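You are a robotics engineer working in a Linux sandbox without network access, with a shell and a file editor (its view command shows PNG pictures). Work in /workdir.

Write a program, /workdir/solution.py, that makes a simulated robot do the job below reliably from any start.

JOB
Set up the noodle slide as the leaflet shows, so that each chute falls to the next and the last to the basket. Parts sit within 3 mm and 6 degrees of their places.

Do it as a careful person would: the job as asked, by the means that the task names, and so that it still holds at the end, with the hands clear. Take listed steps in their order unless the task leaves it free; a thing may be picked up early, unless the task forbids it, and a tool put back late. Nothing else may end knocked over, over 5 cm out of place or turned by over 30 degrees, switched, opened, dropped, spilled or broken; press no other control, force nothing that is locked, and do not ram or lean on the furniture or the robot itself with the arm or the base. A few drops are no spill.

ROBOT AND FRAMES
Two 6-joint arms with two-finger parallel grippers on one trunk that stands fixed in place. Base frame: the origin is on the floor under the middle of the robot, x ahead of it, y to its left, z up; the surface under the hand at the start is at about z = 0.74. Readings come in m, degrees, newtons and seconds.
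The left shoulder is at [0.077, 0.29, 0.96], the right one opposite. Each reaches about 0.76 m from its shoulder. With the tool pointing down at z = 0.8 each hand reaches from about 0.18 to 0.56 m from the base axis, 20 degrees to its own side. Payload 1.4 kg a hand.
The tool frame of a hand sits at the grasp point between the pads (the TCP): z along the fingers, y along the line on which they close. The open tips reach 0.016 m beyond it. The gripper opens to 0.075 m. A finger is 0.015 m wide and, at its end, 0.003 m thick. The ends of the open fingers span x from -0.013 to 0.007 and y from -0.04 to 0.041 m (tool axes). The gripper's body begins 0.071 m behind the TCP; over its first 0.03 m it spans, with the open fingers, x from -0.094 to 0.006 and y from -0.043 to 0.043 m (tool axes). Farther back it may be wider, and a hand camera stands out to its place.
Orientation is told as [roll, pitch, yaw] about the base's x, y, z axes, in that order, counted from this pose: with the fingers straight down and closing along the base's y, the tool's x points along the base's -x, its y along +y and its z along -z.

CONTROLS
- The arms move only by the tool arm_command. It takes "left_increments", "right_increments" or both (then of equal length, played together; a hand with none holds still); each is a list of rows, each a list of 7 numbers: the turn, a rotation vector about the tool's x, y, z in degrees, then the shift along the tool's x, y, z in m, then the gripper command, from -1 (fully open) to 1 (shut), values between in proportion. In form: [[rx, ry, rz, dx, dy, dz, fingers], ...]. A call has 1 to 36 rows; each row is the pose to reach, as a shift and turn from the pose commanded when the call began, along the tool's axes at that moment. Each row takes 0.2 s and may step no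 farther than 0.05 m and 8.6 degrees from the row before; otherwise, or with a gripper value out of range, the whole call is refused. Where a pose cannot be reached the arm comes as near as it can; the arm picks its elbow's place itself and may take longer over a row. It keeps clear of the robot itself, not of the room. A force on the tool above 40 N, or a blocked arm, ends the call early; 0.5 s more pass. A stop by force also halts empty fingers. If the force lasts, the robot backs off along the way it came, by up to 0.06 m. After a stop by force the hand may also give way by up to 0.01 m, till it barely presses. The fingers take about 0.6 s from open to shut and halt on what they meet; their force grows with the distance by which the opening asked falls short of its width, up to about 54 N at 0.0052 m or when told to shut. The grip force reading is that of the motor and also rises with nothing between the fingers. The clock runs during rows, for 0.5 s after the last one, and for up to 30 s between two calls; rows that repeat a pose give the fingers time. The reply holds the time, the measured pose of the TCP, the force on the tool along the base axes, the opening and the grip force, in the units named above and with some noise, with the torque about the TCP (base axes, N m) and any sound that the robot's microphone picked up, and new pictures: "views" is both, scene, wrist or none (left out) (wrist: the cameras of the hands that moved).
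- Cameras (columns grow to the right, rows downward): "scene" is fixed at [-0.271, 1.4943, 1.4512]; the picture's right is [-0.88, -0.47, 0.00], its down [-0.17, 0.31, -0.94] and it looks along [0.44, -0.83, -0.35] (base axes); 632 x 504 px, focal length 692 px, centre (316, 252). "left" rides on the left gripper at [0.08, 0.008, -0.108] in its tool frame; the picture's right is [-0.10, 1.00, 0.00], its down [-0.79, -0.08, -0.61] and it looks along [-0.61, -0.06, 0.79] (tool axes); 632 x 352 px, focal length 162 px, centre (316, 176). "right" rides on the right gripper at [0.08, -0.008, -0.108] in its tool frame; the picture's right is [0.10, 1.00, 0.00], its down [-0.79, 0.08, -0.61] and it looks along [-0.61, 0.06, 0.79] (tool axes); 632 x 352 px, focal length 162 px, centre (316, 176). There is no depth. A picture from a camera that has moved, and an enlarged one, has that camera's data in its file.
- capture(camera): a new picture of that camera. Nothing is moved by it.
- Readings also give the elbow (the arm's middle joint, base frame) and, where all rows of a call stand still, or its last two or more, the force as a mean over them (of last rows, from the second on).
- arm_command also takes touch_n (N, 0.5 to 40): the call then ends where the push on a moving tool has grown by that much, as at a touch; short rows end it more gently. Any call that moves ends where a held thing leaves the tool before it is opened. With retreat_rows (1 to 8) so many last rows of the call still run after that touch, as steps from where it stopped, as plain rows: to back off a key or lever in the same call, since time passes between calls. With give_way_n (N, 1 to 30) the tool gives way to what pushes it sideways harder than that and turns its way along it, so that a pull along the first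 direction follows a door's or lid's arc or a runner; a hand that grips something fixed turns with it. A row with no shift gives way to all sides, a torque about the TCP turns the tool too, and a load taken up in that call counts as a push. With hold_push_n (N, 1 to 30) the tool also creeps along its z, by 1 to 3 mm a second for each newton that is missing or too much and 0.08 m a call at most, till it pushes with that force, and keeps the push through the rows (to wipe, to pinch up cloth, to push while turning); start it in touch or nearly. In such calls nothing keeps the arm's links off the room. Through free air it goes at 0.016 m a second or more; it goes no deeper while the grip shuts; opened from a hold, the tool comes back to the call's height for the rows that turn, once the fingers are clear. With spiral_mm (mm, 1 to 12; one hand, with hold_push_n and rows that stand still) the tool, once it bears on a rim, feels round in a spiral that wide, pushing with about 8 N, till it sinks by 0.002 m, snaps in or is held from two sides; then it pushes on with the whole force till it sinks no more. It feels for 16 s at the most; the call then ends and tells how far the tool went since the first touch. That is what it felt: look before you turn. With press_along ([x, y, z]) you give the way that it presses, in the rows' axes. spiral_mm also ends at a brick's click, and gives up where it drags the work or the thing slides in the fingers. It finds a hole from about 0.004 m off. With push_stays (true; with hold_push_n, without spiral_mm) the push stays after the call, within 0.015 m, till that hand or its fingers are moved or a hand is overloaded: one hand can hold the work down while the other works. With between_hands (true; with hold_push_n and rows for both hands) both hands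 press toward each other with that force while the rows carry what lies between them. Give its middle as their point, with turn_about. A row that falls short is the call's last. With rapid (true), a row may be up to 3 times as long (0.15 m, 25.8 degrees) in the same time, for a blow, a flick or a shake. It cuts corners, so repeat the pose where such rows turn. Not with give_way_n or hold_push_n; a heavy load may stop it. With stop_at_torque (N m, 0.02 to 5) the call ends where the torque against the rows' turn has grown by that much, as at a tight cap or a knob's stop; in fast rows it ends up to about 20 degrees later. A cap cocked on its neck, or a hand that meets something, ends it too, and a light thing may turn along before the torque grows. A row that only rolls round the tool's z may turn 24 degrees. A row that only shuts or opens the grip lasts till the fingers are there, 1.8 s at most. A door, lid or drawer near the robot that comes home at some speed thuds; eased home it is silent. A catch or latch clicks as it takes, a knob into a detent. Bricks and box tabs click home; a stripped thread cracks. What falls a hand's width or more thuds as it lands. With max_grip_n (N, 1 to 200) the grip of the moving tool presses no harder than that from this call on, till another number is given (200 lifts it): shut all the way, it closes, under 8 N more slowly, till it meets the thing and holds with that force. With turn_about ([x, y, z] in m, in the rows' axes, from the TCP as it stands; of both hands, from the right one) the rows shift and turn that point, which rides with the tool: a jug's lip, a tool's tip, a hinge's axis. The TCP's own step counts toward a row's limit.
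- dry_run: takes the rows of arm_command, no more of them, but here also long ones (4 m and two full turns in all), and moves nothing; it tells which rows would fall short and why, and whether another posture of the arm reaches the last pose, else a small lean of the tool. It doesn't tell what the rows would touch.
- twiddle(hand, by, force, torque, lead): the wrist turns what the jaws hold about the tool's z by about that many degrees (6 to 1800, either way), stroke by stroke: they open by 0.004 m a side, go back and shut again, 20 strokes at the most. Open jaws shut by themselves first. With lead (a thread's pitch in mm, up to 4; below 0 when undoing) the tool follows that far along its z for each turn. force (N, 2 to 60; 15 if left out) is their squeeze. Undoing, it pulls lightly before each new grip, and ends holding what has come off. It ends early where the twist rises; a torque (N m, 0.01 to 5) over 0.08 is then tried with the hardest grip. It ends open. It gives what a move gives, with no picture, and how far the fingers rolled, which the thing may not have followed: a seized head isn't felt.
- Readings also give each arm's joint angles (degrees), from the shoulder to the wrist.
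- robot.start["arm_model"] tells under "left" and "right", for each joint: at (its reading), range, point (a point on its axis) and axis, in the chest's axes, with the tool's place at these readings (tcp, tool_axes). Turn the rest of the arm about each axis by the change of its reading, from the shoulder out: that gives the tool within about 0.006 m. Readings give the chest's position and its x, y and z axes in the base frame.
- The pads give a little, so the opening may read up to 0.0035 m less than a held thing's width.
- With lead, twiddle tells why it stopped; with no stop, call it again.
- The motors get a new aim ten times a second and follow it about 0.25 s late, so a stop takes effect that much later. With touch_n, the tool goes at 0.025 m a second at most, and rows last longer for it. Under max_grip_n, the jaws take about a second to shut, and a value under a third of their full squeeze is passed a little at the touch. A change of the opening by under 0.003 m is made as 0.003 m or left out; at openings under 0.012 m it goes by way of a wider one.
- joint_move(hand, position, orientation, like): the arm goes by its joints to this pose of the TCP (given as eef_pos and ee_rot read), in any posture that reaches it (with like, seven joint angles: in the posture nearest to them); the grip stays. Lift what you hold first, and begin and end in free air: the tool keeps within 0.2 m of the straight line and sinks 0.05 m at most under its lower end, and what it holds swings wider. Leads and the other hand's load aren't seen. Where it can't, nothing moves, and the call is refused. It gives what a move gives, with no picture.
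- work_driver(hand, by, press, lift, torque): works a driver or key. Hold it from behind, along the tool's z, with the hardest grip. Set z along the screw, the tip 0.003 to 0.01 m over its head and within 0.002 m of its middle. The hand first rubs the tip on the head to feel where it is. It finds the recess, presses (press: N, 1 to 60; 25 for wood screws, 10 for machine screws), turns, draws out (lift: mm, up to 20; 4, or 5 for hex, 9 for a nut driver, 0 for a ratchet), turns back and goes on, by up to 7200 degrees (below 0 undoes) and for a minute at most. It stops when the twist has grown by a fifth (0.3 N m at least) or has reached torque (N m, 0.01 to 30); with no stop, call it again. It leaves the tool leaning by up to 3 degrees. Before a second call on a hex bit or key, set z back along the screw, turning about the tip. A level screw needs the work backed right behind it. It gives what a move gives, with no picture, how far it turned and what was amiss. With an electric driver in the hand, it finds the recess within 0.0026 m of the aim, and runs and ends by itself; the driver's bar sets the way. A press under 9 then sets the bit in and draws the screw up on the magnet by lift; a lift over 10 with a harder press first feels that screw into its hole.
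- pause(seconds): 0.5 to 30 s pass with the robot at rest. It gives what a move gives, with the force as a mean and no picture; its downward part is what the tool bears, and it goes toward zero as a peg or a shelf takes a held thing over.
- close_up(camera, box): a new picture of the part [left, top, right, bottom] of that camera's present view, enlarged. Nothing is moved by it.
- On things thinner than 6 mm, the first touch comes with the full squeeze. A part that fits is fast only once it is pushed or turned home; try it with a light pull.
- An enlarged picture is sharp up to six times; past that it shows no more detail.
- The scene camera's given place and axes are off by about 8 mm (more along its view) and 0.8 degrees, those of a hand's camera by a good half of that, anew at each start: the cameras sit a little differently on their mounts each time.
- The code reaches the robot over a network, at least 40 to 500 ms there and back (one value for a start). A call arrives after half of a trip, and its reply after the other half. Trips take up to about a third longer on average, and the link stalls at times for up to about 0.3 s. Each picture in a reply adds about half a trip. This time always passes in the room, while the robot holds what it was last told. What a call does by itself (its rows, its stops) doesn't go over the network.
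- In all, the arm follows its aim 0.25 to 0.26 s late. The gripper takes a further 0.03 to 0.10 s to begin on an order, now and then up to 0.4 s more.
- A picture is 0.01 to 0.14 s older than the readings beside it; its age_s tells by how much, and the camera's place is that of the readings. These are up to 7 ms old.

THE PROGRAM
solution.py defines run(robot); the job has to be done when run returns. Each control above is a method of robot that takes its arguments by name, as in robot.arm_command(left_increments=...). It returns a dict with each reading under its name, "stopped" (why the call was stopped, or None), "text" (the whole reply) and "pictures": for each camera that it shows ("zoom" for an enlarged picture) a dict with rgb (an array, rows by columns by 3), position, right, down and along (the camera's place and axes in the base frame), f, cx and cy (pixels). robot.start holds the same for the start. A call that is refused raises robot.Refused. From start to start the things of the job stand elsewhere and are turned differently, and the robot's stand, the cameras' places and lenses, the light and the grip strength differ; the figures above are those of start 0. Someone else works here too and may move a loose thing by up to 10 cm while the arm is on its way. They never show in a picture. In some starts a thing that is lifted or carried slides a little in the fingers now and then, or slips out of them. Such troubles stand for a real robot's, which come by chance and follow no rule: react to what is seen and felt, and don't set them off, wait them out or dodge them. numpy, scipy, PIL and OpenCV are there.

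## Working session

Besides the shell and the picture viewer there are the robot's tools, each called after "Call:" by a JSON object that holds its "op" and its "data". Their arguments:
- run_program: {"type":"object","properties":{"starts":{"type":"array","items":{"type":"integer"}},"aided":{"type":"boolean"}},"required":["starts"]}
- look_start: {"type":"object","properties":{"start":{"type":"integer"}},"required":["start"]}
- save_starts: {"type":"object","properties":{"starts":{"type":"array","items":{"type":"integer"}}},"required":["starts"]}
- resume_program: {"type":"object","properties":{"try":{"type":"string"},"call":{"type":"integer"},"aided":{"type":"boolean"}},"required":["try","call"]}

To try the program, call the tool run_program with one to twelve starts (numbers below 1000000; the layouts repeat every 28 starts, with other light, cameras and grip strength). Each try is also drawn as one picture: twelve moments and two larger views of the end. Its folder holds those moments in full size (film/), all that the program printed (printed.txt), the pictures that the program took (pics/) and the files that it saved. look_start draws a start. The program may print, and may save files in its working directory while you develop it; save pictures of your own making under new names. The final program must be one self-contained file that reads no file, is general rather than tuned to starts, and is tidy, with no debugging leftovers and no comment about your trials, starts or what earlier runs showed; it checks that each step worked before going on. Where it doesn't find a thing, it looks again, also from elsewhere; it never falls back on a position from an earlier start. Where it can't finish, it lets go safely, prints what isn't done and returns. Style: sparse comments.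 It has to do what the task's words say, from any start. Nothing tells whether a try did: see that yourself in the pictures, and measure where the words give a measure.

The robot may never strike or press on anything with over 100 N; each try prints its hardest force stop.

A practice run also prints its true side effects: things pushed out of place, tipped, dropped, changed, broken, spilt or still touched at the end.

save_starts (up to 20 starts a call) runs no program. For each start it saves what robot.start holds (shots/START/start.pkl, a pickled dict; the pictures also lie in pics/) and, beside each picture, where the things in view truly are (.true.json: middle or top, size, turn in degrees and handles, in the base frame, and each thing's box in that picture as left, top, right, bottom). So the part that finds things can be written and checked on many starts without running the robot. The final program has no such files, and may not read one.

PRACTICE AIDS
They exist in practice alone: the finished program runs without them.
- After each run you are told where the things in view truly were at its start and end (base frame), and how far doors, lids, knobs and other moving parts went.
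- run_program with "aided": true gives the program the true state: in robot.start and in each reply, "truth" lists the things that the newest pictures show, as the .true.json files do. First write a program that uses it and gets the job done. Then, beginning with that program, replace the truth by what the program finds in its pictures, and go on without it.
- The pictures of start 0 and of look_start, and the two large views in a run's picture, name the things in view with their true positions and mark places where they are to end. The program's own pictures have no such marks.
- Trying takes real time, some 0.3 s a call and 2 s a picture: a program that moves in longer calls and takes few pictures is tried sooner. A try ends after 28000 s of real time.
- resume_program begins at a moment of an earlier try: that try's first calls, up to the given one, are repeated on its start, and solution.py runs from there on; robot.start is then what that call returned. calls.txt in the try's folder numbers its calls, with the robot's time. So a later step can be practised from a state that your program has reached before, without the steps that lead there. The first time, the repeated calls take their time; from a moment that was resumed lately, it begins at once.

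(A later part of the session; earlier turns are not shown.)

```bash
cd /workdir && cat src/job.py
```

```text
# ----------------------------------------------------------------------- the job

OVERVIEW = [140, 0, 492, 196]
VANTAGES = (0.34, 0.06), (0.47, 0.15), (0.34, 0.26), (0.5, 0.33), (0.34, 0.42), (0.47, 0.51)
GLANCES = (-0.08, 0.08, 0.92, -70, 5), (-0.12, 0, 0.92, 20, 10), (-0.14, 0.03, 0.89, -20, 45), (-0.03, 0.03, 0.9, -10, 30)


def misfit(T, seat):
    """Shift and turn from the seat to T, in the room's axes."""
    return np.r_[T[:3, 3] - seat[:3, 3], rotvec(T[:3, :3] @ seat[:3, :3].T)]


def displaced(T, d):
    return pose(rot(d[3:]) @ T[:3, :3], T[:3, 3] + d[:3])


class Job:
    def __init__(self, robot):
        self.belief, self.rng = Belief(), np.random.default_rng(0)
        self.arms = [Arm(robot, side, self.belief) for side in ('left', 'right')]
        camera = Body(camera_of(robot.start['pictures']['scene']))
        self.scene = Eye(robot, 'scene', self.belief.add(camera, spread([0.008, 0.008, 0.015], 0.8)))
        self.base, self.slots = Part(BASE, np.eye(4)), leaflet_steps()
        self.things, self.shunned, self.surveys, self.stale, self.stop = [], [], 0, True, None

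    def solids(self, without=None):
        return FURNITURE + [block for thing in self.things if thing is not without for block in thing.solids()]

    def fitted(self):
        return [slot.part for slot in self.slots if slot.part]

    def loose(self):
        return [thing for thing in self.things if thing.kind in STOCK and thing.parent is None]

    def support(self, slot):
        return slot.on.part if slot.on else self.base

    def seat(self, slot):
        """Where the slot is now; the way round is taken from the base, for its support may have gone in turned."""
        T, home = self.support(slot).place(), self.base.place() @ (slot.on.home if slot.on else np.eye(4))
        turned_back = T @ self.support(slot).kind.turns
        return turned_back[norm(offset(home, turned_back)[:, 3:]).argmin()] @ slot.T

    def go(self, arm, goal):
        for other in self.arms:
            if other is not arm and np.abs(other.q - other.parking).max() > rad(8):
                self.travel(other, other.parking)
        self.travel(arm, goal)

    def travel(self, arm, goal):
        path = route(arm, goal, max(arm.width, arm.opening), self.solids(arm.held)) if np.isfinite(goal).all() else None
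        if path is None:
            raise Setback('no clear way')
        say('  go', arm.side, len(path), where(arm.fk(goal)))  #DBG
        arm.follow(*path[:, None])

    def vantage(self, arm, p, heading, lean):
        """Takes the camera to look from about there; False if that cannot be done."""
        q = arm.ik(pose(hand_axes(rad(heading), rad(lean + np.arange(0, 45, 3))), np.add(p, np.outer([0, 0.04, 0.08], EZ))[:, None]))
        q = q[arm.margin(q) > rad(6)]
        q = q[gaps(arm, q, OPEN, self.solids()) > 0.025] if len(q) else q
        if len(q):
            arm.opening = OPEN
            self.go(arm, q[0])
        return len(q) > 0

    def scene_view(self, points):
        self.belief.loosen(self.scene.camera, spread(0.0003, 0.02))
        screen = [b for a in self.arms for b in (a.hand, a.fingers, Body(np.eye(4), CAMERA_HOUSING, a.hand))]
        return View(self.scene.picture(self.scene.whole.box_round(points)), self.scene.camera, self.scene.whole.grey, screen)

    def look(self, views, sought, reaches):
        self.belief.fit(views, self.things, sought, reaches)
        snap(self, views, sought)  #DBG

    # ---- getting the bearings

    def find_base(self, view):
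        blue = likeness(view.smooth, view.grey)[..., BLUE] > 0.6
        labels, count = ndimage.label(ndimage.binary_opening(blue, np.ones((3, 3))))
        before, tries = self.belief.save(), []
        for label in 1 + np.argsort(-np.bincount(labels.ravel())[1:])[:2]:
            points = view.on_level(np.argwhere(labels == label)[:, ::-1], TABLE + 0.015)
            middle, _, angle = cv2.minAreaRect(points[:, :2].astype(np.float32))
            for turn in range(4):
                self.base.T = upright((*middle, TABLE), rad(angle + 90 * turn))
                self.belief.add(self.base, spread([0.03, 0.03, 0.0002], [0.03, 0.03, 8]))
                self.belief.fit([view], [self.base] + self.fitted(), [self.base], (60, 30, 12, 4))
                tries.append((self.base.match * (self.base.seen > 150), self.belief.save()))
                self.belief.restore(before)
        match, best = max(tries + [(0, before)], key=lambda t: t[0])
        say('base', [round(t[0], 2) for t in tries])  #DBG
        self.belief.restore(best if match > 0.7 else before)
        return match > 0.7

    def calibrate(self):
        """Learns the errors of joints and cameras by looking at the base from several sides."""
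        for arm in self.arms:
            for x, y in (0.33, 0.1), (0.3, 0), (0.38, 0.2):
                self.vantage(arm, (x, y * arm.sign, 1.01), -20 * arm.sign, 15)
                if self.things or self.find_base(arm.view(box=[105, 0, 527, 234])):
                    break
            else:
                raise Setback('the base is not to be seen')
            self.things = [self.base]
            self.look([arm.view(self.base.corners(0.03))], [self.base], (60, 30, 12, 4))
            x, y = self.base.T[:2, 3]
            for dx, dy, z, heading, lean in GLANCES:
                if self.vantage(arm, (x + dx, y + dy * arm.sign, z), heading * arm.sign, lean):
                    self.look([arm.view(self.base.corners(0.02))], [self.base], (40, 16, 6, 3))
            view = arm.view(apply(arm.tool, CORNERS * (0.01, 0.05, 0.02)))
            view.screen = []
            self.belief.fit([view], [arm.fingers], [arm.fingers], (24, 10, 4))
            say('calibrated', arm.side, self.base.match, arm.fingers.match, deg(arm.joints.error), where(self.base.T))  #DBG
            self.vantage(arm, (0.34, 0.06 * arm.sign, 1.01), 0, 15)

    def check_base(self):
        for arm in self.arms:
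            self.travel(arm, arm.parking)
        before = self.belief.save()
        self.belief.loosen(self.base, spread([0.002, 0.002, 0], [0, 0, 0.5]))
        self.look([self.scene_view(self.base.corners(0.05))], [self.base], (60, 24, 10, 4))
        say('scene', self.base.match, self.base.seen, where(self.base.T))  #DBG
        if self.base.match < 0.6:
            self.belief.restore(before)
            self.find_base(self.scene_view(self.base.corners(0.12)))

    def survey(self):
        """Finds the trays, the leaflet and all parts that are not in place."""
        self.check_base()
        views = []
        for arm in self.arms:
            for x, y in VANTAGES + self.rng.uniform(-0.03, 0.03, (len(VANTAGES), 2)) * (self.surveys > 0):
                if self.vantage(arm, (x, y * arm.sign, 1.01), 0, 15):
                    views.append(arm.view(box=OVERVIEW))
                    self.look(views[-1:], [self.base], (16, 8, 3))
                    views[-1].camera = self.belief.freeze(arm.eye.camera)
                    views[-1].screen = [Body(inv(arm.eye.camera.T), b.shape, views[-1].camera) for b in (arm.hand, arm.fingers)]
        self.review(views)
        self.belief.drop(*self.loose(), *[view.camera for view in views])
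        self.things = [self.base] + self.fitted()
        survey = Survey(views, (0.2, -0.75), (0.85, 0.8))
        for kind in FIXTURES + (CHUTE, POST, CUP, BASKET, PUMP, SPOUT, DISH, RISER):
            missing = STOCK.get(kind, 1) - sum(thing.kind is kind for thing in self.things)
            find(survey, self.things, kind, missing, 0.6 if self.surveys % 2 == 0 else 0.5)
        self.surveys, self.stale = self.surveys + 1, False

    def strays(self, slot, part):
        d = misfit(part.place() @ part.kind.turns[norm(offset(self.seat(slot), part.place() @ part.kind.turns)[:, 3:]).argmin()], self.seat(slot))
        say('  seated?', slot.name, mmdeg(d), part.match, part.seen, true_of(part, self.base))  #DBG
        return norm(d[:2]) > 0.003 or d[2] > 0.002 or norm(d[3:5]) > rad(5) or abs(d[5]) > rad(6) and not part.kind.round

    def review(self, views):
        """Gives up the slots whose parts are gone, and those that rest on them."""
        self.look(views, [self.base] + self.fitted(), (8, 4))
        for slot in self.slots:
            if slot.part and (slot.on and not slot.on.part or slot.part.seen > 60 and slot.part.match < 0.3 or self.strays(slot, slot.part)):
                say('GONE', slot.name, slot.part.match, slot.part.seen)  #DBG
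                self.belief.hang(slot.part, None)
                slot.part, self.stale = None, True

    # ---- handling

    def inspect(self, arm, part):
        """Measures a part from close by; True if it is about where it was thought to be."""
        before, view = part.T, arm.view(part.corners(0.02))
        turns = upright((0, 0, 0), rad([0, 30, 60] if len(part.kind.turns) == 4 else [0]))
        doubt = level_doubt(before, [0.005, 0.005, 0.001], [1, 1, 6]) + spread(0, [0, 0, 8])
        self.belief.drop(part)
        settle([view], self.things, part, before @ turns, doubt, (40, 20, 8, 4))
        self.belief.add(part, doubt)
        self.look([view], [part], (6, 3))
        change = offset(before, part.T)
        say('  inspect', part.match, part.seen, mmdeg(change), where(part.T), true_of(part, self.base))  #DBG
        if part.match < 0.55:
            part.T, self.stale = before, True
            raise Setback('the %s is not where it was' % part.kind.name)
        return norm(change[:3]) < 0.006 and norm(change[3:]) < rad(5)

    def pick(self, arm, part, g):
        kind = part.kind
        arm.opening = kind.openings[g]
        self.go(arm, arm.solve(part.T @ kind.grasps[g] @ shift(z=-BACK)))
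        if not self.inspect(arm, part):
            return
        tool = part.T @ kind.grasps[g]
        self.shunned.append((arm, tool))
        near = tool @ shift(z=-0.012)
        arm.straight(near, pace=0.012, rest=3)
        bias = -misfit(arm.tool, near)
        for _ in range(3):
            arm.straight(displaced(tool, bias), pace=0.006, rest=3)
            miss = misfit(arm.tool, tool)
            say('  reach', mmdeg(bias), mmdeg(miss))  #DBG
            if norm(miss[:3]) < 0.002:
                break
            bias -= 0.7 * miss
        arm.grip(0, kind.force)
        say('  width', 1000 * arm.width, 1000 * kind.widths[g])  #DBG
        if not -0.005 < arm.width - kind.widths[g] < 0.003:
            arm.grip(kind.openings[g])
            self.stale = True
            raise Setback('the %s is not in the fingers' % kind.name)
        arm.held, arm.held_width = part, arm.width
        self.belief.hang(part, arm.fingers)
        self.belief.loosen(part, felt_at(part.T, spread([0.0008, 0.002, 0.0005], [2, 0.7, 2])))
        before = part.T
        self.look([arm.view(part.corners(0.005))], [part], (20, 10, 4))
        say('  gripped', part.match, mmdeg(offset(inv(before), inv(part.T))), sd(self.belief.doubt_of(part, arm.fingers)))  #DBG
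        arm.straight(moved(displaced(tool, bias), (kind.entry + LIFT) * EZ), pace=0.008, rest=0)

    def measure(self, arm, seat, supports, first):
        """Measures the load against its place, with the hand's camera and the scene's."""
        part = arm.held
        points = np.r_[part.corners(0.006), apply(seat, CORNERS * 0.025)]
        views = [arm.view(points), self.scene_view(points)] + ([arm.view(self.base.corners(0.01))] if first else [])
        self.belief.loosen(self.base, spread([0.0003, 0.0003, 0], [0, 0, 0.1]))
        before, saved = part.T, self.belief.save()
        pixels = views[0].project(part.corners())
        slide = level_doubt(part.place(), [0.001, 0.001, 0.003], 0) + felt_at(part.T, spread([0.002, 0.0003, 0.002], [1, 5, 1]))
        cast_about(views[:1], self.things, part, slide, 60)
        fit(views[:1], self.things, [part], [part], slide / 4, (8, 4))
        slid, after = norm(views[0].project(part.corners()) - pixels).mean() / views[0].f * 0.13, part.T
        say('  in hand', part.match, 1000 * slid, mmdeg(offset(inv(before), inv(after))))  #DBG
        self.belief.restore(saved)
        if slid > 0.001:
            part.T = after
        self.belief.loosen(part, slide * (1 if slid > 0.001 else 0.01))
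        self.look(views, [part] + supports, (24, 10, 5, 3) if first else (10, 5, 3))
        say('  measured', *['%.2f/%d' % (b.match, b.seen) for b in [part] + supports], mmdeg(offset(inv(before), inv(part.T))), sd(self.belief.doubt_of(part, supports[0])), true_of(part, self.base))  #DBG
        if self.base.seen > 100 and self.base.match < 0.45:
            self.belief.restore(saved)
            self.stale = True
            raise Setback('the base is not where it was')

    def lower(self, arm, seat, entry, slack, supports):
        """Brings the load home from above; `seat` tells where that is by what is known now."""
        part, bias = arm.held, np.zeros(6)

        def at(height):
            return displaced(moved(seat(), height * EZ), bias) @ inv(part.T)

        self.measure(arm, seat(), supports, True)
        height, looked = entry + 0.01, False
        for n in range(12):
            arm.straight(at(height + 0.014), at(height), pace=0.006)
            miss = misfit(part.place(), moved(seat(), height * EZ))
            good = norm(miss[:2]) < slack * (0.35 + 0.04 * n) and norm(miss[3:]) < rad(1 + 0.1 * n) and abs(miss[2]) < 0.003
            if good and not looked and supports[1:] + [slack < 0.004]:
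                self.measure(arm, seat(), supports, False)
                miss, looked = misfit(part.place(), moved(seat(), height * EZ)), True
                good = norm(miss[:2]) < slack * (0.45 + 0.04 * n) and norm(miss[3:]) < rad(1.3 + 0.1 * n)
            say('  rehearse', 1000 * height, mmdeg(miss), good, arm.force)  #DBG
            if good:
                break
            bias -= miss * (1 if n == 0 else 0.7)
            height = entry + 0.005
        seen = part.place()[2, 3] - seat()[2, 3]
        lag = seen - height
        while height > -0.02:
            height -= 0.003
            arm.straight(at(height), pace=0.006, rest=2)
            miss = misfit(part.place(), seat())
            say('  step', 1000 * height, mmdeg(miss), arm.force)  #DBG
            lag = min(lag, miss[2] - height)
            if miss[2] - height > max(lag, 0) + 0.0055 or miss[2] < -0.0015:
                break
        if miss[2] > max(entry - 0.004, 0.003):
            arm.straight(at(entry + LIFT), pace=0.006)
            raise Setback('the %s did not go in' % part.kind.name)

    def put(self, arm, slot):
        part, kind = arm.held, arm.held.kind
        solids, openings = self.solids(part), np.minimum(arm.held_width + np.array([0.019, 0.011]), OPEN)
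        for stops in [None] if self.stop is None else [self.stop], None:
            stops = stops or spots(part, self.things, kind.rests[:1])
            seats = np.array([self.seat(slot) if stop is None else stop for stop in stops])[:, None] @ kind.turns
            tools = (seats @ inv(part.T)).reshape(-1, 4, 4)
            costs = np.array([rate(arm, tools, np.full(len(tools), o), kind.entry, solids) for o in openings]) + [[0], [2]]
            costs += 0.3 * norm(np.nan_to_num(arm.ik(tools))[:, 4:])
            if np.isfinite(costs.min()):
                break
        else:
            raise Setback('nowhere to put the %s' % kind.name)
        o, n, k = np.unravel_index(costs.argmin(), (2,) + seats.shape[:2])
        stop = stops[n]
        say('put', slot.name, 'slot' if stop is None else where(stop), costs.min())  #DBG

        def seat():
            return (self.seat(slot) if stop is None else stop) @ kind.turns[k]

        self.go(arm, arm.solve(moved(seat(), (kind.entry + LIFT) * EZ) @ inv(part.T)))
        supports = self.support(slot).chain() if stop is None else [self.base]
        self.lower(arm, seat, *((kind.entry, kind.slack) if stop is None else (0.003, 0.01)), supports)
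        left_at = part.place()
        arm.grip(openings[o])
        arm.held = None
        self.belief.drop(part)
        part.parent, part.T = None, left_at
        arm.straight(arm.tool @ shift(z=-BACK), pace=0.012)
        self.shunned = []
        if stop is not None:
            part.T = seat()
            return
        points = part.corners(0.02)
        views = [arm.view(points), self.scene_view(points)]
        self.look(views, supports, (16, 8, 4))
        doubt = level_doubt(seat(), [0.001, 0.001, 0.002], [1.5, 1.5, 2])
        settle(views, self.things, part, [seat(), moved(seat(), 0.5 * kind.entry * EZ), moved(seat(), kind.entry * EZ)], doubt, (16, 8, 4))
        self.belief.add(part, doubt)
        self.look(views, [part] + supports, (5, 3))
        if self.strays(slot, part) or part.match < 0.5:
            self.stale = part.match < 0.5
            raise Setback('the %s is not seated' % kind.name)
        self.belief.hang(part, self.support(slot))
        slot.part = part

    def advance(self, slot):
        for arm in self.arms:
            if arm.held:
                return self.put(arm, slot)
        if self.stale:
            return self.survey()
        parts = [part for part in self.loose() if part.kind is slot.kind]
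        cost, stage = plan(self.arms, self.things, parts, self.seat(slot), self.shunned)
        if stage is None:
            self.stale = True
            raise Setback('no %s within reach' % slot.kind.name)
        part, arm, g, self.stop = stage
        say('PICK', self.slots.index(slot), slot.name, arm.side, cost, where(part.T), 'lean', deg(np.arccos(-0.9999 * (part.T @ part.kind.grasps[g])[2, 2])), self.stop is not None and where(self.stop))  #DBG
        self.pick(arm, part, g)

    def recover(self):
        for arm in self.arms:
            if arm.held and arm.width < arm.held_width - 0.005:
                self.belief.drop(arm.held)
                self.things.remove(arm.held)
                arm.held, self.stale = None, True
            if not arm.held and gaps(arm, arm.q[None], arm.width, self.solids())[0] < 0.01:
                arm.straight(arm.tool @ shift(z=-BACK), pace=0.012)

    def work(self):
        self.calibrate()
        for _ in range(DEV.get('rounds', 60)):
            slot = next((slot for slot in self.slots if not slot.part), None)
            if slot is None:
                break
            try:
                self.advance(slot)
            except Setback as why:
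                say('SETBACK', why)  #DBG
                DEV['setbacks'] = DEV.get('setbacks', 0) + 1
                if DEV['setbacks'] > 6: break
                self.recover()
        for arm in self.arms:
            self.travel(arm, arm.parking)


def run(robot):
    Job(robot).work()
```

```bash
cd /workdir && cat src/parts.py src/dev.py
```

```text
# ---------------------------------------------------------------- the hand (mm)

OPEN = 0.075
FINGER = np.array([(-72, -93, 19, 12), (-64, -93, 21, 12), (-48, -59, 19, 8), (-35, -45, 14, 7), (-20, -31, 7.5, 6),
                   (-2, -19, 4, 4), (15, -6.5, 2, 2)])  # z, x of the back edge, thickness in front and behind


def fingers_shape(width):
    lofts, y = [], 500 * width
    for s in 1, -1:
        rings = np.array([[(6, s * y, z), (6, s * (y + front), z), (x, s * (y + back), z), (x, s * y, z)][::s]
                          for z, x, front, back in FINGER])
        lofts.append(loft([np.tile(rings[0].mean(0), (4, 1)), *rings, np.tile(rings[-1].mean(0), (4, 1))], BLACK))
    return Shape(*lofts)


PALM = Shape(squared([(0, 0, -96), (50, 46, -96), (50, 46, -70), (0, 0, -70)], BLACK, (-42, 0)),
             turned([(0, -210), (32, -210), (32, -96), (0, -96)], BLACK, (-44, 0), n=8))
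CAMERA_HOUSING = Shape(turned([(0, -139), (17, -129), (17, -111), (0, -101)], BLACK, (89, 0), n=8))


def hand_balls(width):
    """Centres and radii, with some room to spare, of balls that fill the hand."""
    balls = [(x, y, -82, 18) for x in (-81, -56, -31, -7) for y in (-30, -10, 10, 30)]
    balls += [(-44, 0, z, 35) for z in (-115, -145, -175)] + [(-80, 0, -112, 22), (89, 9, -120, 18), (89, -9, -120, 18)]
    balls += [(x, 0, -123, 12) for x in (0, 20, 40, 60)]
    for z in 14, 8, 1, -7, -16, -27, -39, -52, -64:
        back, r = np.interp(z, FINGER[:, 0], FINGER[:, 1]), max(np.interp(z, FINGER[:, 0], FINGER[:, 2]) / 2, 1.5)
        for x in np.linspace(6 - r, back + r, int((6 - back) / max(7, 1.8 * r)) + 1):
            balls += [(x, s * (500 * width + r), z, r + 2 - z / 35) for s in (1, -1)]
    balls = np.array(balls) / 1000
    return balls[:, :3], balls[:, 3]


# ----------------------------------------------------------------- the toy (mm)

TABLE, DECK = 0.74, 22
PEGS = (-35, -70), (-95, 25), (0, 85)
RECESSES = (-28, 7.5), (42, 7.5), (112, 7.5)
PUMP_POCKET, BASKET_POCKET = (120, 85, 21, 26), (90, -70, 44.25, 29.7)
RECESS_DEPTH, POCKET_DEPTH, PEG_HEIGHT = 7.5, 15, 12
POST_HEIGHT, PUMP_HEIGHT, RISER_HEIGHT = 50, 50, 205
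TROUGH = pose(about(EY, rad(4.8)), (0, 0, 0.0342))


def base_shape():
    a = np.arange(24) * math.pi / 12
    circle = np.c_[np.cos(a), np.sin(a)]
    square = np.array([(1, -1), (1, 0), (1, 1), (0, 1), (-1, 1), (-1, 0), (-1, -1), (0, -1)])
    lofts, holes = [squared([(0, 0, 3), (150, 118, 3), (150, 118, DECK), (0, 0, DECK)], BLUE, ghost=[2])], []
    lofts += [peg(6, DECK, DECK + PEG_HEIGHT, GREEN, BLUE, at) for at in PEGS]
    for at in RECESSES:
        floor = DECK - RECESS_DEPTH
        lofts.append(turned([(25, DECK), (24, DECK), (24, floor), (0, floor)], BLUE, at, ghost=[0]))
        holes.append(circle * 24.3 + at)
    for x, y, a, b in PUMP_POCKET, BASKET_POCKET:
        floor = DECK - POCKET_DEPTH
        lofts.append(squared([(a + 1, b + 1, DECK), (a, b, DECK), (a, b, floor), (0, 0, floor)], BLUE, (x, y), [0]))
        holes.append(square * (a, b) + (x, y))
    return Shape(*lofts, pierced(square * (150, 118), holes, DECK, BLUE))


def chute_shape():
    a = np.linspace(0, math.pi, 15)

    def bowl(r):
        return np.r_[[(-r, 9.4)], np.c_[-r * np.cos(a), -r * np.sin(a)], [(r, 9.4)]]

    def ring(section, x):
        return 1000 * apply(TROUGH, np.c_[np.full(len(section), x), section] / 1000)

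    wall, seam = np.r_[bowl(19.1), bowl(17)[::-1]], np.r_[bowl(18), bowl(18)[::-1]]
    dam, hub, cut = bowl(17.01), np.zeros((17, 2)), [CREAM] * 34
    return Shape(loft([ring(seam, -85), ring(wall, -85), ring(wall, 85), ring(seam, 85)],
                      [cut, [GREEN] * 16 + [CREAM] * 18, cut]),
                 loft([ring(hub, -84.99), ring(dam, -84.99), ring(dam, -81.5), ring(hub, -81.5)], CREAM),
                 turned([(0, 0), (13.5, 0), (13.5, 17.6)], GREEN))


def spout_shape():
    section = (4, 16.5), (5, 17.5), (5, 25), (4, 26), (-4, 26), (-5, 25), (-5, 17.5), (-4, 16.5)
    return Shape(turned([(0, 0), (10.5, 0), (10.5, 26.8), (9.3, 28), (0, 28)], YELLOW),
                 turned([(0, 1), (5.8, 1), (7, 2.2), (7, 26), (5.8, 27.2), (0, 27.2)], YELLOW, (50.4, 0)),
                 loft([[(x, y, z) for y, z in section] for x in (7.5, 49)], YELLOW), sharp=False)


def grasps(points, width, headings, best_lean, side_leans=(0,), backs=(0, 6), spares=(17,), frame=np.eye(4)):
    """Rows of: tool pose in the part's frame, width there, opening to come with, cost. Later choices cost more."""
    choices = grid(range(len(points)), range(len(backs)), range(len(spares)), headings, np.arange(-120, 121, 7.5), side_leans)
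    (k, b, s), (heading, lean, side) = choices[:, :3].astype(int).T, choices[:, 3:].T
    tools = frame @ pose(hand_axes(rad(heading), rad(lean), rad(side)), np.array(points)[k] / 1000)
    tools = tools @ pose(p=np.outer(np.array(backs)[b], -EZ / 1000))
    cost = 0.3 * k + 0.7 * b + 2.5 * s + ((lean - best_lean) / 40) ** 2 + np.minimum((side / 30) ** 2, 3)
    return tools, np.full(len(k), width / 1000), np.minimum((width + np.array(spares)[s]) / 1000, OPEN), cost


class Kind:
    """`turns`: how many ways round it looks alike. `ups`: which of its directions may point up when it lies still."""

    def __init__(self, name, shape, solids, turns, ups=(EZ,), yaws=(0, 360), floor=0, paints=None):
        self.name, self.shape, self.solids, self.yaws, self.round = name, shape, solids, rad(yaws), turns > 4
        self.turns, self.floor = upright((0, 0, 0), np.arange(turns) * 2 * math.pi / turns), floor / 1000
        rests = [pose(Rotation.align_vectors([EZ], [up])[0].as_matrix()) for up in ups]
        self.rests = [moved(T, -apply(T, shape.middle) * (1, 1, 0) - apply(T, shape.points)[:, 2].min() * EZ) for T in rests]
        self.paints = paints or sorted(set(shape.paint))
        self.core, self.skin = self.dots(0.6, 0.02), self.dots(1, 0.016)

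    def dots(self, scale, gap):
        return np.concatenate([apply(frame, grid(*[np.linspace(-h, h, int(2 * h / gap) + 2)
                                                   for h in scale * (half - 0.3 * corner * (EX + EY))]))
                               for frame, half, corner in self.solids])

    def fitted(self, entry, slack, force, *families, untouched=slice(0)):
        """`entry`: how deep it goes into its place; `slack`: how far off it may be as it enters (mm)."""
        self.entry, self.slack, self.force = entry / 1000, slack / 1000, force
        tools, widths, openings, costs = (np.concatenate(column) for column in zip(*families))
        free = np.zeros(len(tools), bool)
        for opening in np.unique(openings):
            centres, radii = hand_balls(opening)
            free[openings == opening] = clearance(apply(tools[openings == opening], centres), radii, self.solids) > 0
        pads = np.array([(x, s * 500 * widths[0], z) for z in range(-20, 16, 5) for s in (1, -1)
                         for x in (6, np.interp(z, FINGER[:, 0], FINGER[:, 1]))]) / 1000
        free &= clearance(apply(tools, pads), 0, self.solids[untouched]) > -0.0005
        self.grasps, self.widths, self.openings, self.costs = tools[free], widths[free], openings[free], costs[free]
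        keys = np.round((self.turns[:, None] @ self.grasps).reshape(len(self.turns), -1, 16) @ np.sqrt(np.arange(2, 18)), 7)
        self.family = np.unique(keys.min(0), return_inverse=True)[1]
        return self


def tray(name, paint):
    a = rad(np.arange(4)[:, None] * 90 + [0, 30, 60, 90]).ravel()
    centres, ways = np.repeat([(1, 1), (-1, 1), (-1, -1), (1, -1)], 4, 0) * (98, 148), np.c_[np.cos(a), np.sin(a)]
    rings = [np.c_[centres * (r > 0) + r * ways, np.full(16, z)] for r, z in ((0, 0), (14, 0), (17, 10), (15, 13), (10, 5), (0, 5))]
    rims = [solid(4, 165, 0, 13, at=(s * 111, 0)) for s in (1, -1)] + [solid(115, 4, 0, 13, at=(0, s * 161)) for s in (1, -1)]
    return Kind(name, Shape(loft(rings, paint), sharp=False), [solid(115, 165, 0, 5)] + rims, 1, yaws=(-25, 25), floor=5)


def leaflet():
    slant = pose(about(EY, rad(28)))
    rings = [1000 * apply(slant, np.array([(x, -y, z), (x, y, z), (-x, y, z), (-x, -y, z)]) / 1000)
             for x, y, z in ((0, 0, 0), (1, 210, 0), (1, 210, 297), (0, 0, 297))]
    return Kind('leaflet', Shape(loft(rings, WHITE)), [solid(8, 212, 0, 300, at=(4, 0), frame=slant)], 1,
                yaws=(-30, 30), paints=[OTHER])


ROUND, CROSSWISE = np.arange(0, 360, 15), np.array([0, 180])
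SIDES, ALL_FACES = [EZ, EY, -EY, -EZ], [EZ, EX, EY, -EZ]
ALONG_TROUGH = TROUGH @ pose(about(EY, math.pi / 2))
BASE = Kind('base', base_shape(), [solid(150, 118, -20, DECK)] + [solid(6, 6, DECK, DECK + PEG_HEIGHT, at=at) for at in PEGS],
            1, floor=DECK)
FIXTURES = tray('red tray', RED), tray('brown tray', BROWN), leaflet()
POST = Kind('post', Shape(turned([(0, 0), (13.5, 0), (13.1, 6), (13.1, 40), (13.55, 50), (0, 50)], GREEN),
                          peg(6, 50, 62, CREAM, GREEN)), [rod(13.5, 0, 50), solid(6, 6, 50, 62)], 4, [EZ, EX]
            ).fitted(PEG_HEIGHT, 1.7, 200, grasps([(0, 0, 22), (0, 0, 30)], 26, ROUND, 22, spares=(17, 9)))
CUP = Kind('cup', Shape(turned([(0, 0), (21, 0), (27, 50), (24.55, 50), (19, 5), (0, 5)], NAVY)),
           [rod(24, 0, 25), rod(27, 25, 50)], 24, [EZ, (1, 0, 0.12), -EZ]
           ).fitted(RECESS_DEPTH, 2.5, 25, grasps([(0, 0, 38)], 53, ROUND, 10, spares=(17, 10)))
DISH = Kind('dish', Shape(turned([(0, 0), (22.5, 0), (22.5, 24), (19.8, 24), (19.8, 15), (0, 15)], [WHITE] * 4 + [OTHER])),
            [rod(22.5, 0, 24)], 24, paints=[GREEN]
            ).fitted(RECESS_DEPTH, 1.5, 30, grasps([(0, 0, 27)], 45, ROUND, 5, backs=[0]))
PUMP = Kind('pump', Shape(squared([(0, 0, 0), (20, 25, 0), (20, 25, 50), (4.4, 4.4, 50), (4.4, 4.4, 38), (0, 0, 38)], WHITE)),
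            [solid(20, 25, 0, 50)], 2, ALL_FACES
            ).fitted(POCKET_DEPTH, 1.0, 40, grasps([(0, 0, 36), (0, 10, 36), (0, -10, 36)], 40, CROSSWISE + 90, 15, spares=(17, 9)),
                     grasps([(0, 0, 36), (8, 0, 36), (-8, 0, 36)], 50, CROSSWISE, 15, spares=(17, 9)))
BASKET = Kind('basket', Shape(squared([(0, 0, 0), (42.5, 28, 0), (42.5, 28, 38), (39.5, 25, 38), (39.5, 25, 3), (0, 0, 3)], WHITE)),
              [solid(42.5, 28, 0, 38)], 2, ALL_FACES
              ).fitted(POCKET_DEPTH, 1.7, 30, grasps([(0, 0, 36), (15, 0, 36), (-15, 0, 36)], 56, CROSSWISE, 10, backs=[0]))
CHUTE = Kind('chute', chute_shape(), [rod(13.5, 0, 18), solid(8, 19.5, -85, 85, at=(-1.4, 0), frame=ALONG_TROUGH),
                                      solid(14.4, 18.3, -85, 85, 14, (5, 0), ALONG_TROUGH)], 1, [EZ, EY, -EY, (-0.084, 0, -1)]
             ).fitted(PEG_HEIGHT, 1.7, 40, grasps([(0, 0, 36), (20, 0, 34.5), (-20, 0, 37.5)], 38, CROSSWISE, 10, range(-40, 41, 10)),
                      grasps([(30, 0, -5), (-30, 0, -5)], 28.5, CROSSWISE, 0, (-90, 90), backs=[-2], frame=TROUGH))
RISER = Kind('riser', Shape(turned([(0, 12), (7.5, 12), (7.5, 193), (0, 193)], WHITE), peg(4.2, 193, 205, WHITE, WHITE),
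                            squared([(0, 0, 0), (2.7, 2.7, 0), (4.2, 4.2, 2.3), (4.2, 4.2, 12)], WHITE)),
             [rod(7.5, 0, 205)], 4, [EZ, EX]
             ).fitted(PEG_HEIGHT, 1.6, 200, grasps([(0, 0, z) for z in (70, 95, 120, 145, 170)], 15, ROUND, 50, backs=(0, 11)))
SPOUT = Kind('spout', spout_shape(), [rod(10.5, 0, 28), rod(7, 1, 27, (50.4, 0)), solid(25, 5, 16.5, 26, at=(25, 0))], 1, SIDES
             ).fitted(PEG_HEIGHT, 1.6, 200, grasps([(0, 0, 20)], 21, np.arange(0, 360, 7.5), 20, backs=(0, 7, 10, 13), spares=(17, 9)),
                      untouched=slice(1, 3))
STOCK = {PUMP: 1, BASKET: 1, CUP: 2, DISH: 1, POST: 6, CHUTE: 3, RISER: 1, SPOUT: 1}


class Part(Body):
    def __init__(self, kind, T):
        super().__init__(T, kind.shape)
        self.kind, self.done = kind, False

    def solids(self):
        return placed(self.kind.solids, self.place())


class Slot:
    """Where a part belongs: on the base, or on the part in an earlier slot."""

    def __init__(self, name, kind, on=None, at=(0, 0), z=0, yaw=0):
        self.name, self.kind, self.on, self.part = name, kind, on, None
        self.T = upright(np.r_[at, z] / 1000, rad(yaw))
        self.home = self.T if on is None else on.home @ self.T


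def leaflet_steps():
    pump = Slot('pump', PUMP, None, PUMP_POCKET[:2], DECK - POCKET_DEPTH)
    steps = [pump, Slot('basket', BASKET, None, BASKET_POCKET[:2], DECK - POCKET_DEPTH)]
    steps += [Slot(kind.name, kind, None, at, DECK - RECESS_DEPTH) for kind, at in zip((CUP, CUP, DISH), RECESSES[1:] + RECESSES[:1])]
    towers = [Slot('post', POST, None, at, DECK) for at in PEGS]
    steps += towers
    for name, yaw in ('lowest chute', 0), ('middle chute', -90), ('highest chute', 180):
        steps.append(Slot(name, CHUTE, towers[0], z=POST_HEIGHT, yaw=yaw))
        towers = [Slot('post', POST, below, z=POST_HEIGHT) for below in towers[1:]]
        steps += towers
    riser = Slot('riser', RISER, pump, z=PUMP_HEIGHT - PEG_HEIGHT)
    return steps + [riser, Slot('spout', SPOUT, riser, z=RISER_HEIGHT - PEG_HEIGHT, yaw=180)]


import pickle as _pickle, time as _time, io as _io
np.set_printoptions(precision=2,suppress=True,linewidth=220)
_LOG=[None]; _T0=_time.time(); DEV={'rounds':9,'calls':0,'pics':0,'truth':{}, 'time':0}
def say(*a):
    if _LOG[0] is None: _LOG[0]=open(DEV.get('logname','log.txt'),'w')
    print('[%d p%d %ds]'%(DEV['calls'],DEV['pics'],_time.time()-_T0),*[round(float(x),2) if isinstance(x,(float,np.floating)) else x for x in a],file=_LOG[0],flush=True)
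def mmdeg(d): return (np.asarray(d)*[1000,1000,1000,57.3,57.3,57.3]).round(1)
def sd(C): return mmdeg(np.sqrt(np.diag(C)))
def where(T): return '(%.0f %.0f %.0f y%.0f t%.0f)'%(*(1000*T[:3,3]),deg(yaw_of(T)),deg(tilt_of(T)))
def keep(name,x): DEV.setdefault('kept',{}).setdefault(name,[]).append(x)
class Recorder:
    def __init__(s,robot):
        s.robot,s.start,s.Refused,s.out=robot,robot.start,robot.Refused,open('calls.pkl','wb'); s.write('start',{},robot.start)
    def write(s,name,kw,r):
        d=dict(r); d['pictures']={k:{**p,'rgb':None} for k,p in (r.get('pictures') or {}).items()}
        _pickle.dump((name,kw,d),s.out); s.out.flush()
        if r.get('truth'): DEV['truth']=r['truth']
    def __getattr__(s,name):
        def call(**kw):
            r=getattr(s.robot,name)(**kw); DEV['calls']+=1; DEV['pics']+=len(r.get('pictures') or {}); s.write(name,kw,r)
            for p in (r.get('pictures') or {}).values(): p['n']=DEV['calls']
            if name=='arm_command':
                t=[l for l in r['text'].split('\n') if not l.startswith(('left_','right_','time','chest')) and 'joints allow' not in l]
                if t or r['stopped']: say('  NOTE',r['stopped'],str(t)[:300])
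            return r
        return call
_run=run
def run(robot):
    try: _run(robot if DEV.get('replay') else Recorder(robot))
    except BaseException:
        import traceback; say(traceback.format_exc()); raise
    finally:
        if 'kept' in DEV and not DEV.get('replay'): _pickle.dump(DEV['kept'],open('kept.pkl','wb'))
_NAMES={'post':'post piece','cup':'dipping cup','dish':'spring onion dish','pump':'water pump','basket':'noodle basket','chute':'bamboo chute','riser':'riser pipe','base':'noodle slide base'}
def true_of(part,base):
    """estimate minus truth, in the base's frame"""
    T=DEV['truth']; ts=[t for v in (T.values() if isinstance(T,dict) else [T]) for t in (v['things'] if isinstance(v,dict) else v)] if T else []
    for t in ts:
        if t['name']==_NAMES['base']: DEV['tb']=t
    ts=[t for t in ts if t['name']==_NAMES.get(part.kind.name)]
    if not ts or 'tb' not in DEV: return ''
    B=upright((*DEV['tb']['centre'][:2],0.74),rad(DEV['tb']['yaw'])); P=B@inv(base.place())@part.place(); c=apply(P,part.shape.middle)
    t=min(ts,key=lambda t:norm(c-t['centre']))
    return 'ERR(%.0f %.0f %.0f y%.0f t%.0f/%s)'%(*(1000*(c-t['centre'])),wrap(deg(yaw_of(P))-t['yaw'],360/len(part.kind.turns)),deg(tilt_of(P)),t.get('tilt'))
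def snap(job,views,sought):
    if DEV.get('replay'): return
    if 'snaps' not in DEV: DEV['snaps']=open('snaps.pkl','wb')
    for v in views:
        scr=[('palm' if b.shape is PALM else 'cam' if b.shape is CAMERA_HOUSING else 2*abs(b.shape.points[:,1]).min(),b.place()) for b in v.screen]
        _pickle.dump((v.n,v.camera.place(),v.f,v.centre,v.grey,scr,[(t.kind.name,t.place(),t in sought) for t in job.things]),DEV['snaps'])
    DEV['snaps'].flush()
```

```bash
cd /workdir && cat src/kin.py src/shape.py src/colour.py
```

```text
"""Sets up the noodle slide: finds the parts by their shapes, then fits them one by one."""
import math

import cv2
import numpy as np
from numpy.linalg import inv
from scipy import ndimage, spatial
from scipy.sparse import csgraph
from scipy.spatial.transform import Rotation

# ---------------------------------------------------------------- geometry

rad, deg = np.radians, np.degrees
EX, EY, EZ = np.eye(3)
TOOL_DOWN = np.diag([-1.0, 1.0, -1.0])
CORNERS = np.array([(x, y, z) for x in (-1, 1) for y in (-1, 1) for z in (-1, 1)])


def rot(v):
    v = np.asarray(v, float)
    return Rotation.from_rotvec(v.reshape(-1, 3)).as_matrix().reshape(v.shape[:-1] + (3, 3))


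def about(axis, angle):
    return rot(np.multiply.outer(angle, axis))


def rotvec(T):
    return Rotation.from_matrix(T[..., :3, :3]).as_rotvec()


def pose(R=np.eye(3), p=(0, 0, 0)):
    T = np.zeros(np.broadcast_shapes(np.shape(R)[:-2], np.shape(p)[:-1]) + (4, 4))
    T[..., :3, :3], T[..., :3, 3], T[..., 3, 3] = R, p, 1
    return T


def shift(x=0.0, y=0.0, z=0.0):
    return pose(p=(x, y, z))


def upright(p, yaw=0.0):
    return pose(about(EZ, yaw), p)


def apply(T, P):
    return np.asarray(P, float) @ T[..., :3, :3].swapaxes(-1, -2) + (T[..., None, :3, 3] if T.ndim > 2 else T[:3, 3])


def norm(v):
    return np.linalg.norm(v, axis=-1)


def unit(v):
    return np.asarray(v, float) / np.maximum(norm(v)[..., None], 1e-12)


def ramp(x, zero, one):
    return np.clip((x - zero) / (one - zero), 0, 1)


def wrap(a, period=2 * math.pi):
    return (a + period / 2) % period - period / 2


def yaw_of(T):
    return np.arctan2(T[..., 1, 0] - T[..., 0, 1], T[..., 0, 0] + T[..., 1, 1])


def tilt_of(T):
    return np.arccos(np.clip(T[..., 2, 2], -1, 1))


def moved(T, d):
    return pose(T[..., :3, :3], T[..., :3, 3] + d)


def nudge(T, d):
    return T @ pose(rot(d[..., 3:]), d[..., :3])


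def offset(A, B):
    D = inv(A) @ B
    return np.concatenate([D[..., :3, 3], rotvec(D)], -1)


def blend(A, B, s):
    return nudge(A, np.multiply.outer(s, offset(A, B)))


def hand_axes(heading, lean, side_lean=0.0):
    """Fingers down, leant forward by `lean`, forward being `heading`."""
    return about(EZ, heading) @ about(EX, side_lean) @ about(-EY, lean) @ TOOL_DOWN


def grid(*axes):
    return np.stack(np.meshgrid(*axes, indexing='ij'), -1).reshape(-1, len(axes))


# -------------------------------------------------------------- kinematics

class Chain:
    """One arm. Angles in radians; zero is upper arm upright, forearm and tool level."""
    UPPER, FORE, FORE_BEND = 0.264, math.hypot(0.245, 0.06), math.atan2(0.245, 0.06)
    LINK, TOOL, OFFSET, SHOULDER = 0.074, 0.1663, 0.044, 0.02
    LOW = rad([-148, -88, -70, -88, -88, -118])
    HIGH = rad([148, 118, 85, 88, 88, 118])
    AXES = np.array([EZ, EY, EY, EY, -EZ, EX])
    POINTS = np.array([[0, 0, 0], [0.02, 0, 0], [0.02, 0, 0.264], [0.265, 0, 0.324],
                       [0.339, 0, 0.324], [0.339, 0, 0.324]])
    HOME = pose(np.array([[0, 0, 1.0], [0, 1, 0], [-1, 0, 0]]), (0.5053, 0, 0.28))

    def __init__(self, sign):
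        self.root = np.array([0.06, 0.3 * sign, 0.96])

    def links(self, q):
        T, out = pose(p=self.root), []
        for axis, point, angle in zip(self.AXES, self.POINTS, np.moveaxis(q, -1, 0)):
            R = about(axis, angle)
            T = T @ pose(R, point - R @ point)
            out.append(T)
        return out

    def fk(self, q):
        return self.links(q)[-1] @ self.HOME

    def jacobian(self, q):
        """The tool's motion, in its own axes, for each joint's."""
        links = self.links(q)
        local = inv(links[-1] @ self.HOME) @ links
        axes = np.einsum('nij,nj->ni', local[:, :3, :3], self.AXES)
        points = apply(local, self.POINTS[:, None])[:, 0]
        return np.c_[np.cross(points, axes), axes].T

    def ik(self, T):
        """Joint angles for tool poses; not numbers beyond the arm's length."""
        x, y, z, p = np.moveaxis(T[..., :3, :], -1, 0)
        wx, wy, wz = np.moveaxis(p - self.TOOL * z - self.OFFSET * x - self.root, -1, 0)
        q1 = np.arctan2(wy, wx)
        c, s = np.cos(q1), np.sin(q1)
        q5 = np.arcsin(np.clip(s * z[..., 0] - c * z[..., 1], -1, 1))
        pitch = np.arctan2(-z[..., 2], c * z[..., 0] + s * z[..., 1])
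        r, h = np.hypot(wx, wy) - self.SHOULDER - self.LINK * np.cos(pitch), wz + self.LINK * np.sin(pitch)
        k = (r * r + h * h - self.UPPER ** 2 - self.FORE ** 2) / (2 * self.UPPER * self.FORE)
        bend = np.arccos(np.where(np.abs(k) < 1, k, np.nan))
        q2 = np.arctan2(r, h) - np.arctan2(self.FORE * np.sin(bend), self.UPPER + self.FORE * k)
        q3 = bend - self.FORE_BEND
        up = np.stack([c * np.sin(pitch), s * np.sin(pitch), np.cos(pitch)], -1)
        q6 = np.arctan2((y * up).sum(-1), -(x * up).sum(-1))
        return np.stack([q1, q2, q3, wrap(pitch - q2 - q3), q5, q6], -1)

    def margin(self, q):
        return np.nan_to_num(np.minimum(q - self.LOW, self.HIGH - q).min(-1), nan=-1.0)


# ------------------------------------------------------------------ shapes

PAINTS = 10
OTHER, GREEN, CREAM, WHITE, BLUE, NAVY, YELLOW, RED, BROWN, BLACK = range(PAINTS)


class Shape:
    """Triangles, which hide things, and edges, which are sought in pictures."""

    def __init__(self, *lofts, sharp=True):
        self.tris, self.paint, self.ends, self.normals, self.inward, self.sides = (
            np.concatenate(column) for column in zip(*lofts))
        bend = (self.normals[:, 0] * self.normals[:, 1]).sum(1)
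        self.crease = (bend < math.cos(rad(28))) & sharp | (self.sides[:, 0] != self.sides[:, 1])
        self.points = np.unique(self.tris.reshape(-1, 3), axis=0)
        self.low, self.high = self.points.min(0), self.points.max(0)
        self.middle = (self.low + self.high) / 2


def loft(rings, paint, ghost=()):
    """Skin over rings (mm). Ghost bands only lend their direction to the edges."""
    A = np.asarray(rings, float) / 1000
    B = np.roll(A, -1, 1)
    bands, n = len(A) - 1, A.shape[1]
    paint = np.asarray(paint)
    paint = np.broadcast_to(paint[:, None] if paint.ndim == 1 else paint, (bands, n))
    normal = unit(np.cross(B[1:] - A[:-1], A[1:] - B[:-1]))
    centre = (A[:-1] + B[:-1] + A[1:] + B[1:]) / 4
    real = np.array([k not in ghost for k in range(bands)])
    tris = np.concatenate([np.stack([A[:-1], B[:-1], B[1:]], 2)[real],
                           np.stack([A[:-1], B[1:], A[1:]], 2)[real]]).reshape(-1, 3, 3)
    tri_paint = np.concatenate([paint[real]] * 2).ravel()
    solid = norm(np.cross(tris[:, 1] - tris[:, 0], tris[:, 2] - tris[:, 0])) > 1e-10

    def pairs(F):
        F = F.reshape(bands, n, -1)
        both = [np.stack([F[:-1], F[1:]], 2), np.stack([np.roll(F, 1, 1), F], 2)[real]]
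        return np.concatenate(both).reshape(-1, 2, F.shape[-1])

    ends = np.concatenate([np.stack([A[1:-1], B[1:-1]], 2), np.stack([A[:-1], A[1:]], 2)[real]]).reshape(-1, 2, 3)
    along = unit(ends[:, 1] - ends[:, 0])[:, None]
    inward = pairs(centre) - ends[:, :1]
    inward = unit(inward - along * (inward * along).sum(2, keepdims=True))
    keep = norm(ends[:, 1] - ends[:, 0]) > 1e-5
    return tris[solid], tri_paint[solid], ends[keep], pairs(normal)[keep], inward[keep], pairs(paint)[keep, :, 0]


def turned(profile, paint, at=(0, 0), ghost=(), n=32):
    a = np.arange(n) * 2 * math.pi / n
    return loft([np.c_[at[0] + r * np.cos(a), at[1] + r * np.sin(a), np.full(n, z)] for r, z in profile], paint, ghost)


def squared(profile, paint, at=(0, 0), ghost=()):
    corners = ((1, -1), (1, 1), (-1, 1), (-1, -1))
    return loft([[(at[0] + i * x, at[1] + j * y, z) for i, j in corners] for x, y, z in profile], paint, ghost)


def peg(half, foot, top, paint, around, at=(0, 0)):
    tip, neck = half - 1.5, top - 2.3
    profile = [(half + 1, half + 1, foot), (half, half, foot), (half, half, neck), (tip, tip, top), (0, 0, top)]
    return squared(profile, [around] + [paint] * 3, at, ghost=[0])


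def pierced(outer, holes, z, paint):
    """A level face (mm) with convex holes."""
    points = np.concatenate([outer] + holes)
    tris = points[spatial.Delaunay(points).simplices]
    for hole in holes:
        tris = tris[spatial.Delaunay(hole).find_simplex(tris.mean(1)) < 0]
    tris = np.concatenate([tris, np.full((len(tris), 3, 1), z)], 2) / 1000
    none = np.zeros((0, 2, 3))
    return tris, np.full(len(tris), paint), none, none, none, np.zeros((0, 2), int)


def cast(origin, rays, tris):
    """Nearest triangle along each ray: its distance in ray lengths, and its index."""
    a, b, c = (tris[:, i] - origin for i in range(3))
    planes = np.stack([np.cross(a, b), np.cross(b, c), np.cross(c, a)])
    volume = (planes[0] * c).sum(1)
    u, v, w = rays.astype(np.float32) @ (planes * np.where(volume < 0, -1, 1)[:, None]).transpose(0, 2, 1).astype(np.float32)
    inside = (u >= 0) & (v >= 0) & (w >= 0) & (np.abs(volume) > 1e-13)
    reach = np.where(inside, np.abs(volume).astype(np.float32) / np.maximum(u + v + w, 1e-20), np.inf)
    nearest = reach.argmin(1)
    return reach[np.arange(len(rays)), nearest], nearest


def solid(half_x, half_y, bottom, top, corner=0.0, at=(0, 0), frame=np.eye(4)):
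    """A block (mm) with rounded upright corners, for keeping clear of."""
    return (frame @ pose(p=np.r_[at, (bottom + top) / 2] / 1000),
            np.array([half_x, half_y, (top - bottom) / 2]) / 1000, corner / 1000)


def rod(radius, bottom, top, at=(0, 0)):
    return solid(radius, radius, bottom, top, radius, at)


def placed(solids, T):
    return [(T @ frame, half, corner) for frame, half, corner in solids]


def distance(points, block):
    frame, half, corner = block
    q = np.abs((points - frame[:3, 3]) @ frame[:3, :3]) - half
    x, y, z = q[..., 0] + corner, q[..., 1] + corner, q[..., 2]
    flat = np.hypot(np.maximum(x, 0), np.maximum(y, 0)) + np.minimum(np.maximum(x, y), 0) - corner
    return np.hypot(np.maximum(flat, 0), np.maximum(z, 0)) + np.minimum(np.maximum(flat, z), 0)


def clearance(centres, radii, solids, most=0.03):
    """The least gap between each row of balls and the solids."""
    least, middle = np.full(len(centres), most), centres.mean(1)
    size = (norm(centres - middle[:, None]) + radii).max(1)
    for block in solids:
        near = np.flatnonzero((distance(middle, block) - size < least) & (least > -0.005))
        least[near] = np.minimum(least[near], (distance(centres[near], block) - radii).min(1))
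    return least


# ----------------------------------------------------------------- colours

def chroma(rgb):
    level = np.log(np.asarray(rgb, np.float32) + 8)
    return level[..., ::2] - level[..., 1:2]


def grey_of(rgb):
    """The camera's colour cast, from the pale things in a whole picture."""
    c = chroma(rgb[::3, ::3]).reshape(-1, 2)
    pale = (np.abs(c).max(1) < 0.25) & (rgb[::3, ::3].mean(2).ravel() > 110)
    if pale.sum() < 200:
        return np.array([0.02, -0.06], np.float32)
    c = c[pale]
    return np.median(c[c[:, 1] > np.percentile(c[:, 1], 50)], 0)


def likeness(rgb, grey):
    """How much each colour looks like each paint, from 0 to 1; the paint is the last axis."""
    c = chroma(rgb) - grey
    hue, depth = np.degrees(np.arctan2(c[..., 1], c[..., 0])), np.hypot(c[..., 0], c[..., 1])
    light = np.asarray(rgb, np.float32).mean(-1)

    def near(middle, half, soft=8):
        return ramp(np.abs(wrap(hue - middle, 360)), half + soft, half)

    out = np.zeros(hue.shape + (PAINTS,), np.float32)
    out[..., GREEN] = near(-118, 21, 6) * ramp(depth, 0.15, 0.35)
    out[..., CREAM] = near(-80, 17) * ramp(depth, 0.03, 0.10) * ramp(depth, 1.1, 0.8) * ramp(light, 25, 50)
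    out[..., WHITE] = np.maximum(ramp(depth, 0.2, 0.1), near(-30, 28) * ramp(depth, 0.42, 0.3)) * ramp(light, 45, 85)
    out[..., BLUE] = near(168, 26) * ramp(depth, 0.05, 0.14) * ramp(light, 8, 20)
    out[..., NAVY] = near(72, 60) * ramp(depth, 0.12, 0.3)
    out[..., YELLOW] = near(-74, 12) * ramp(depth, 0.65, 0.95) * ramp(light, 25, 50)
    out[..., RED] = near(-12, 11) * ramp(depth, 0.35, 0.6)
    out[..., BROWN] = near(-42, 12) * ramp(depth, 0.2, 0.35) * ramp(light, 150, 110)
    out[..., BLACK] = ramp(depth, 0.4, 0.25) * ramp(light, 125, 85)
    return out
```

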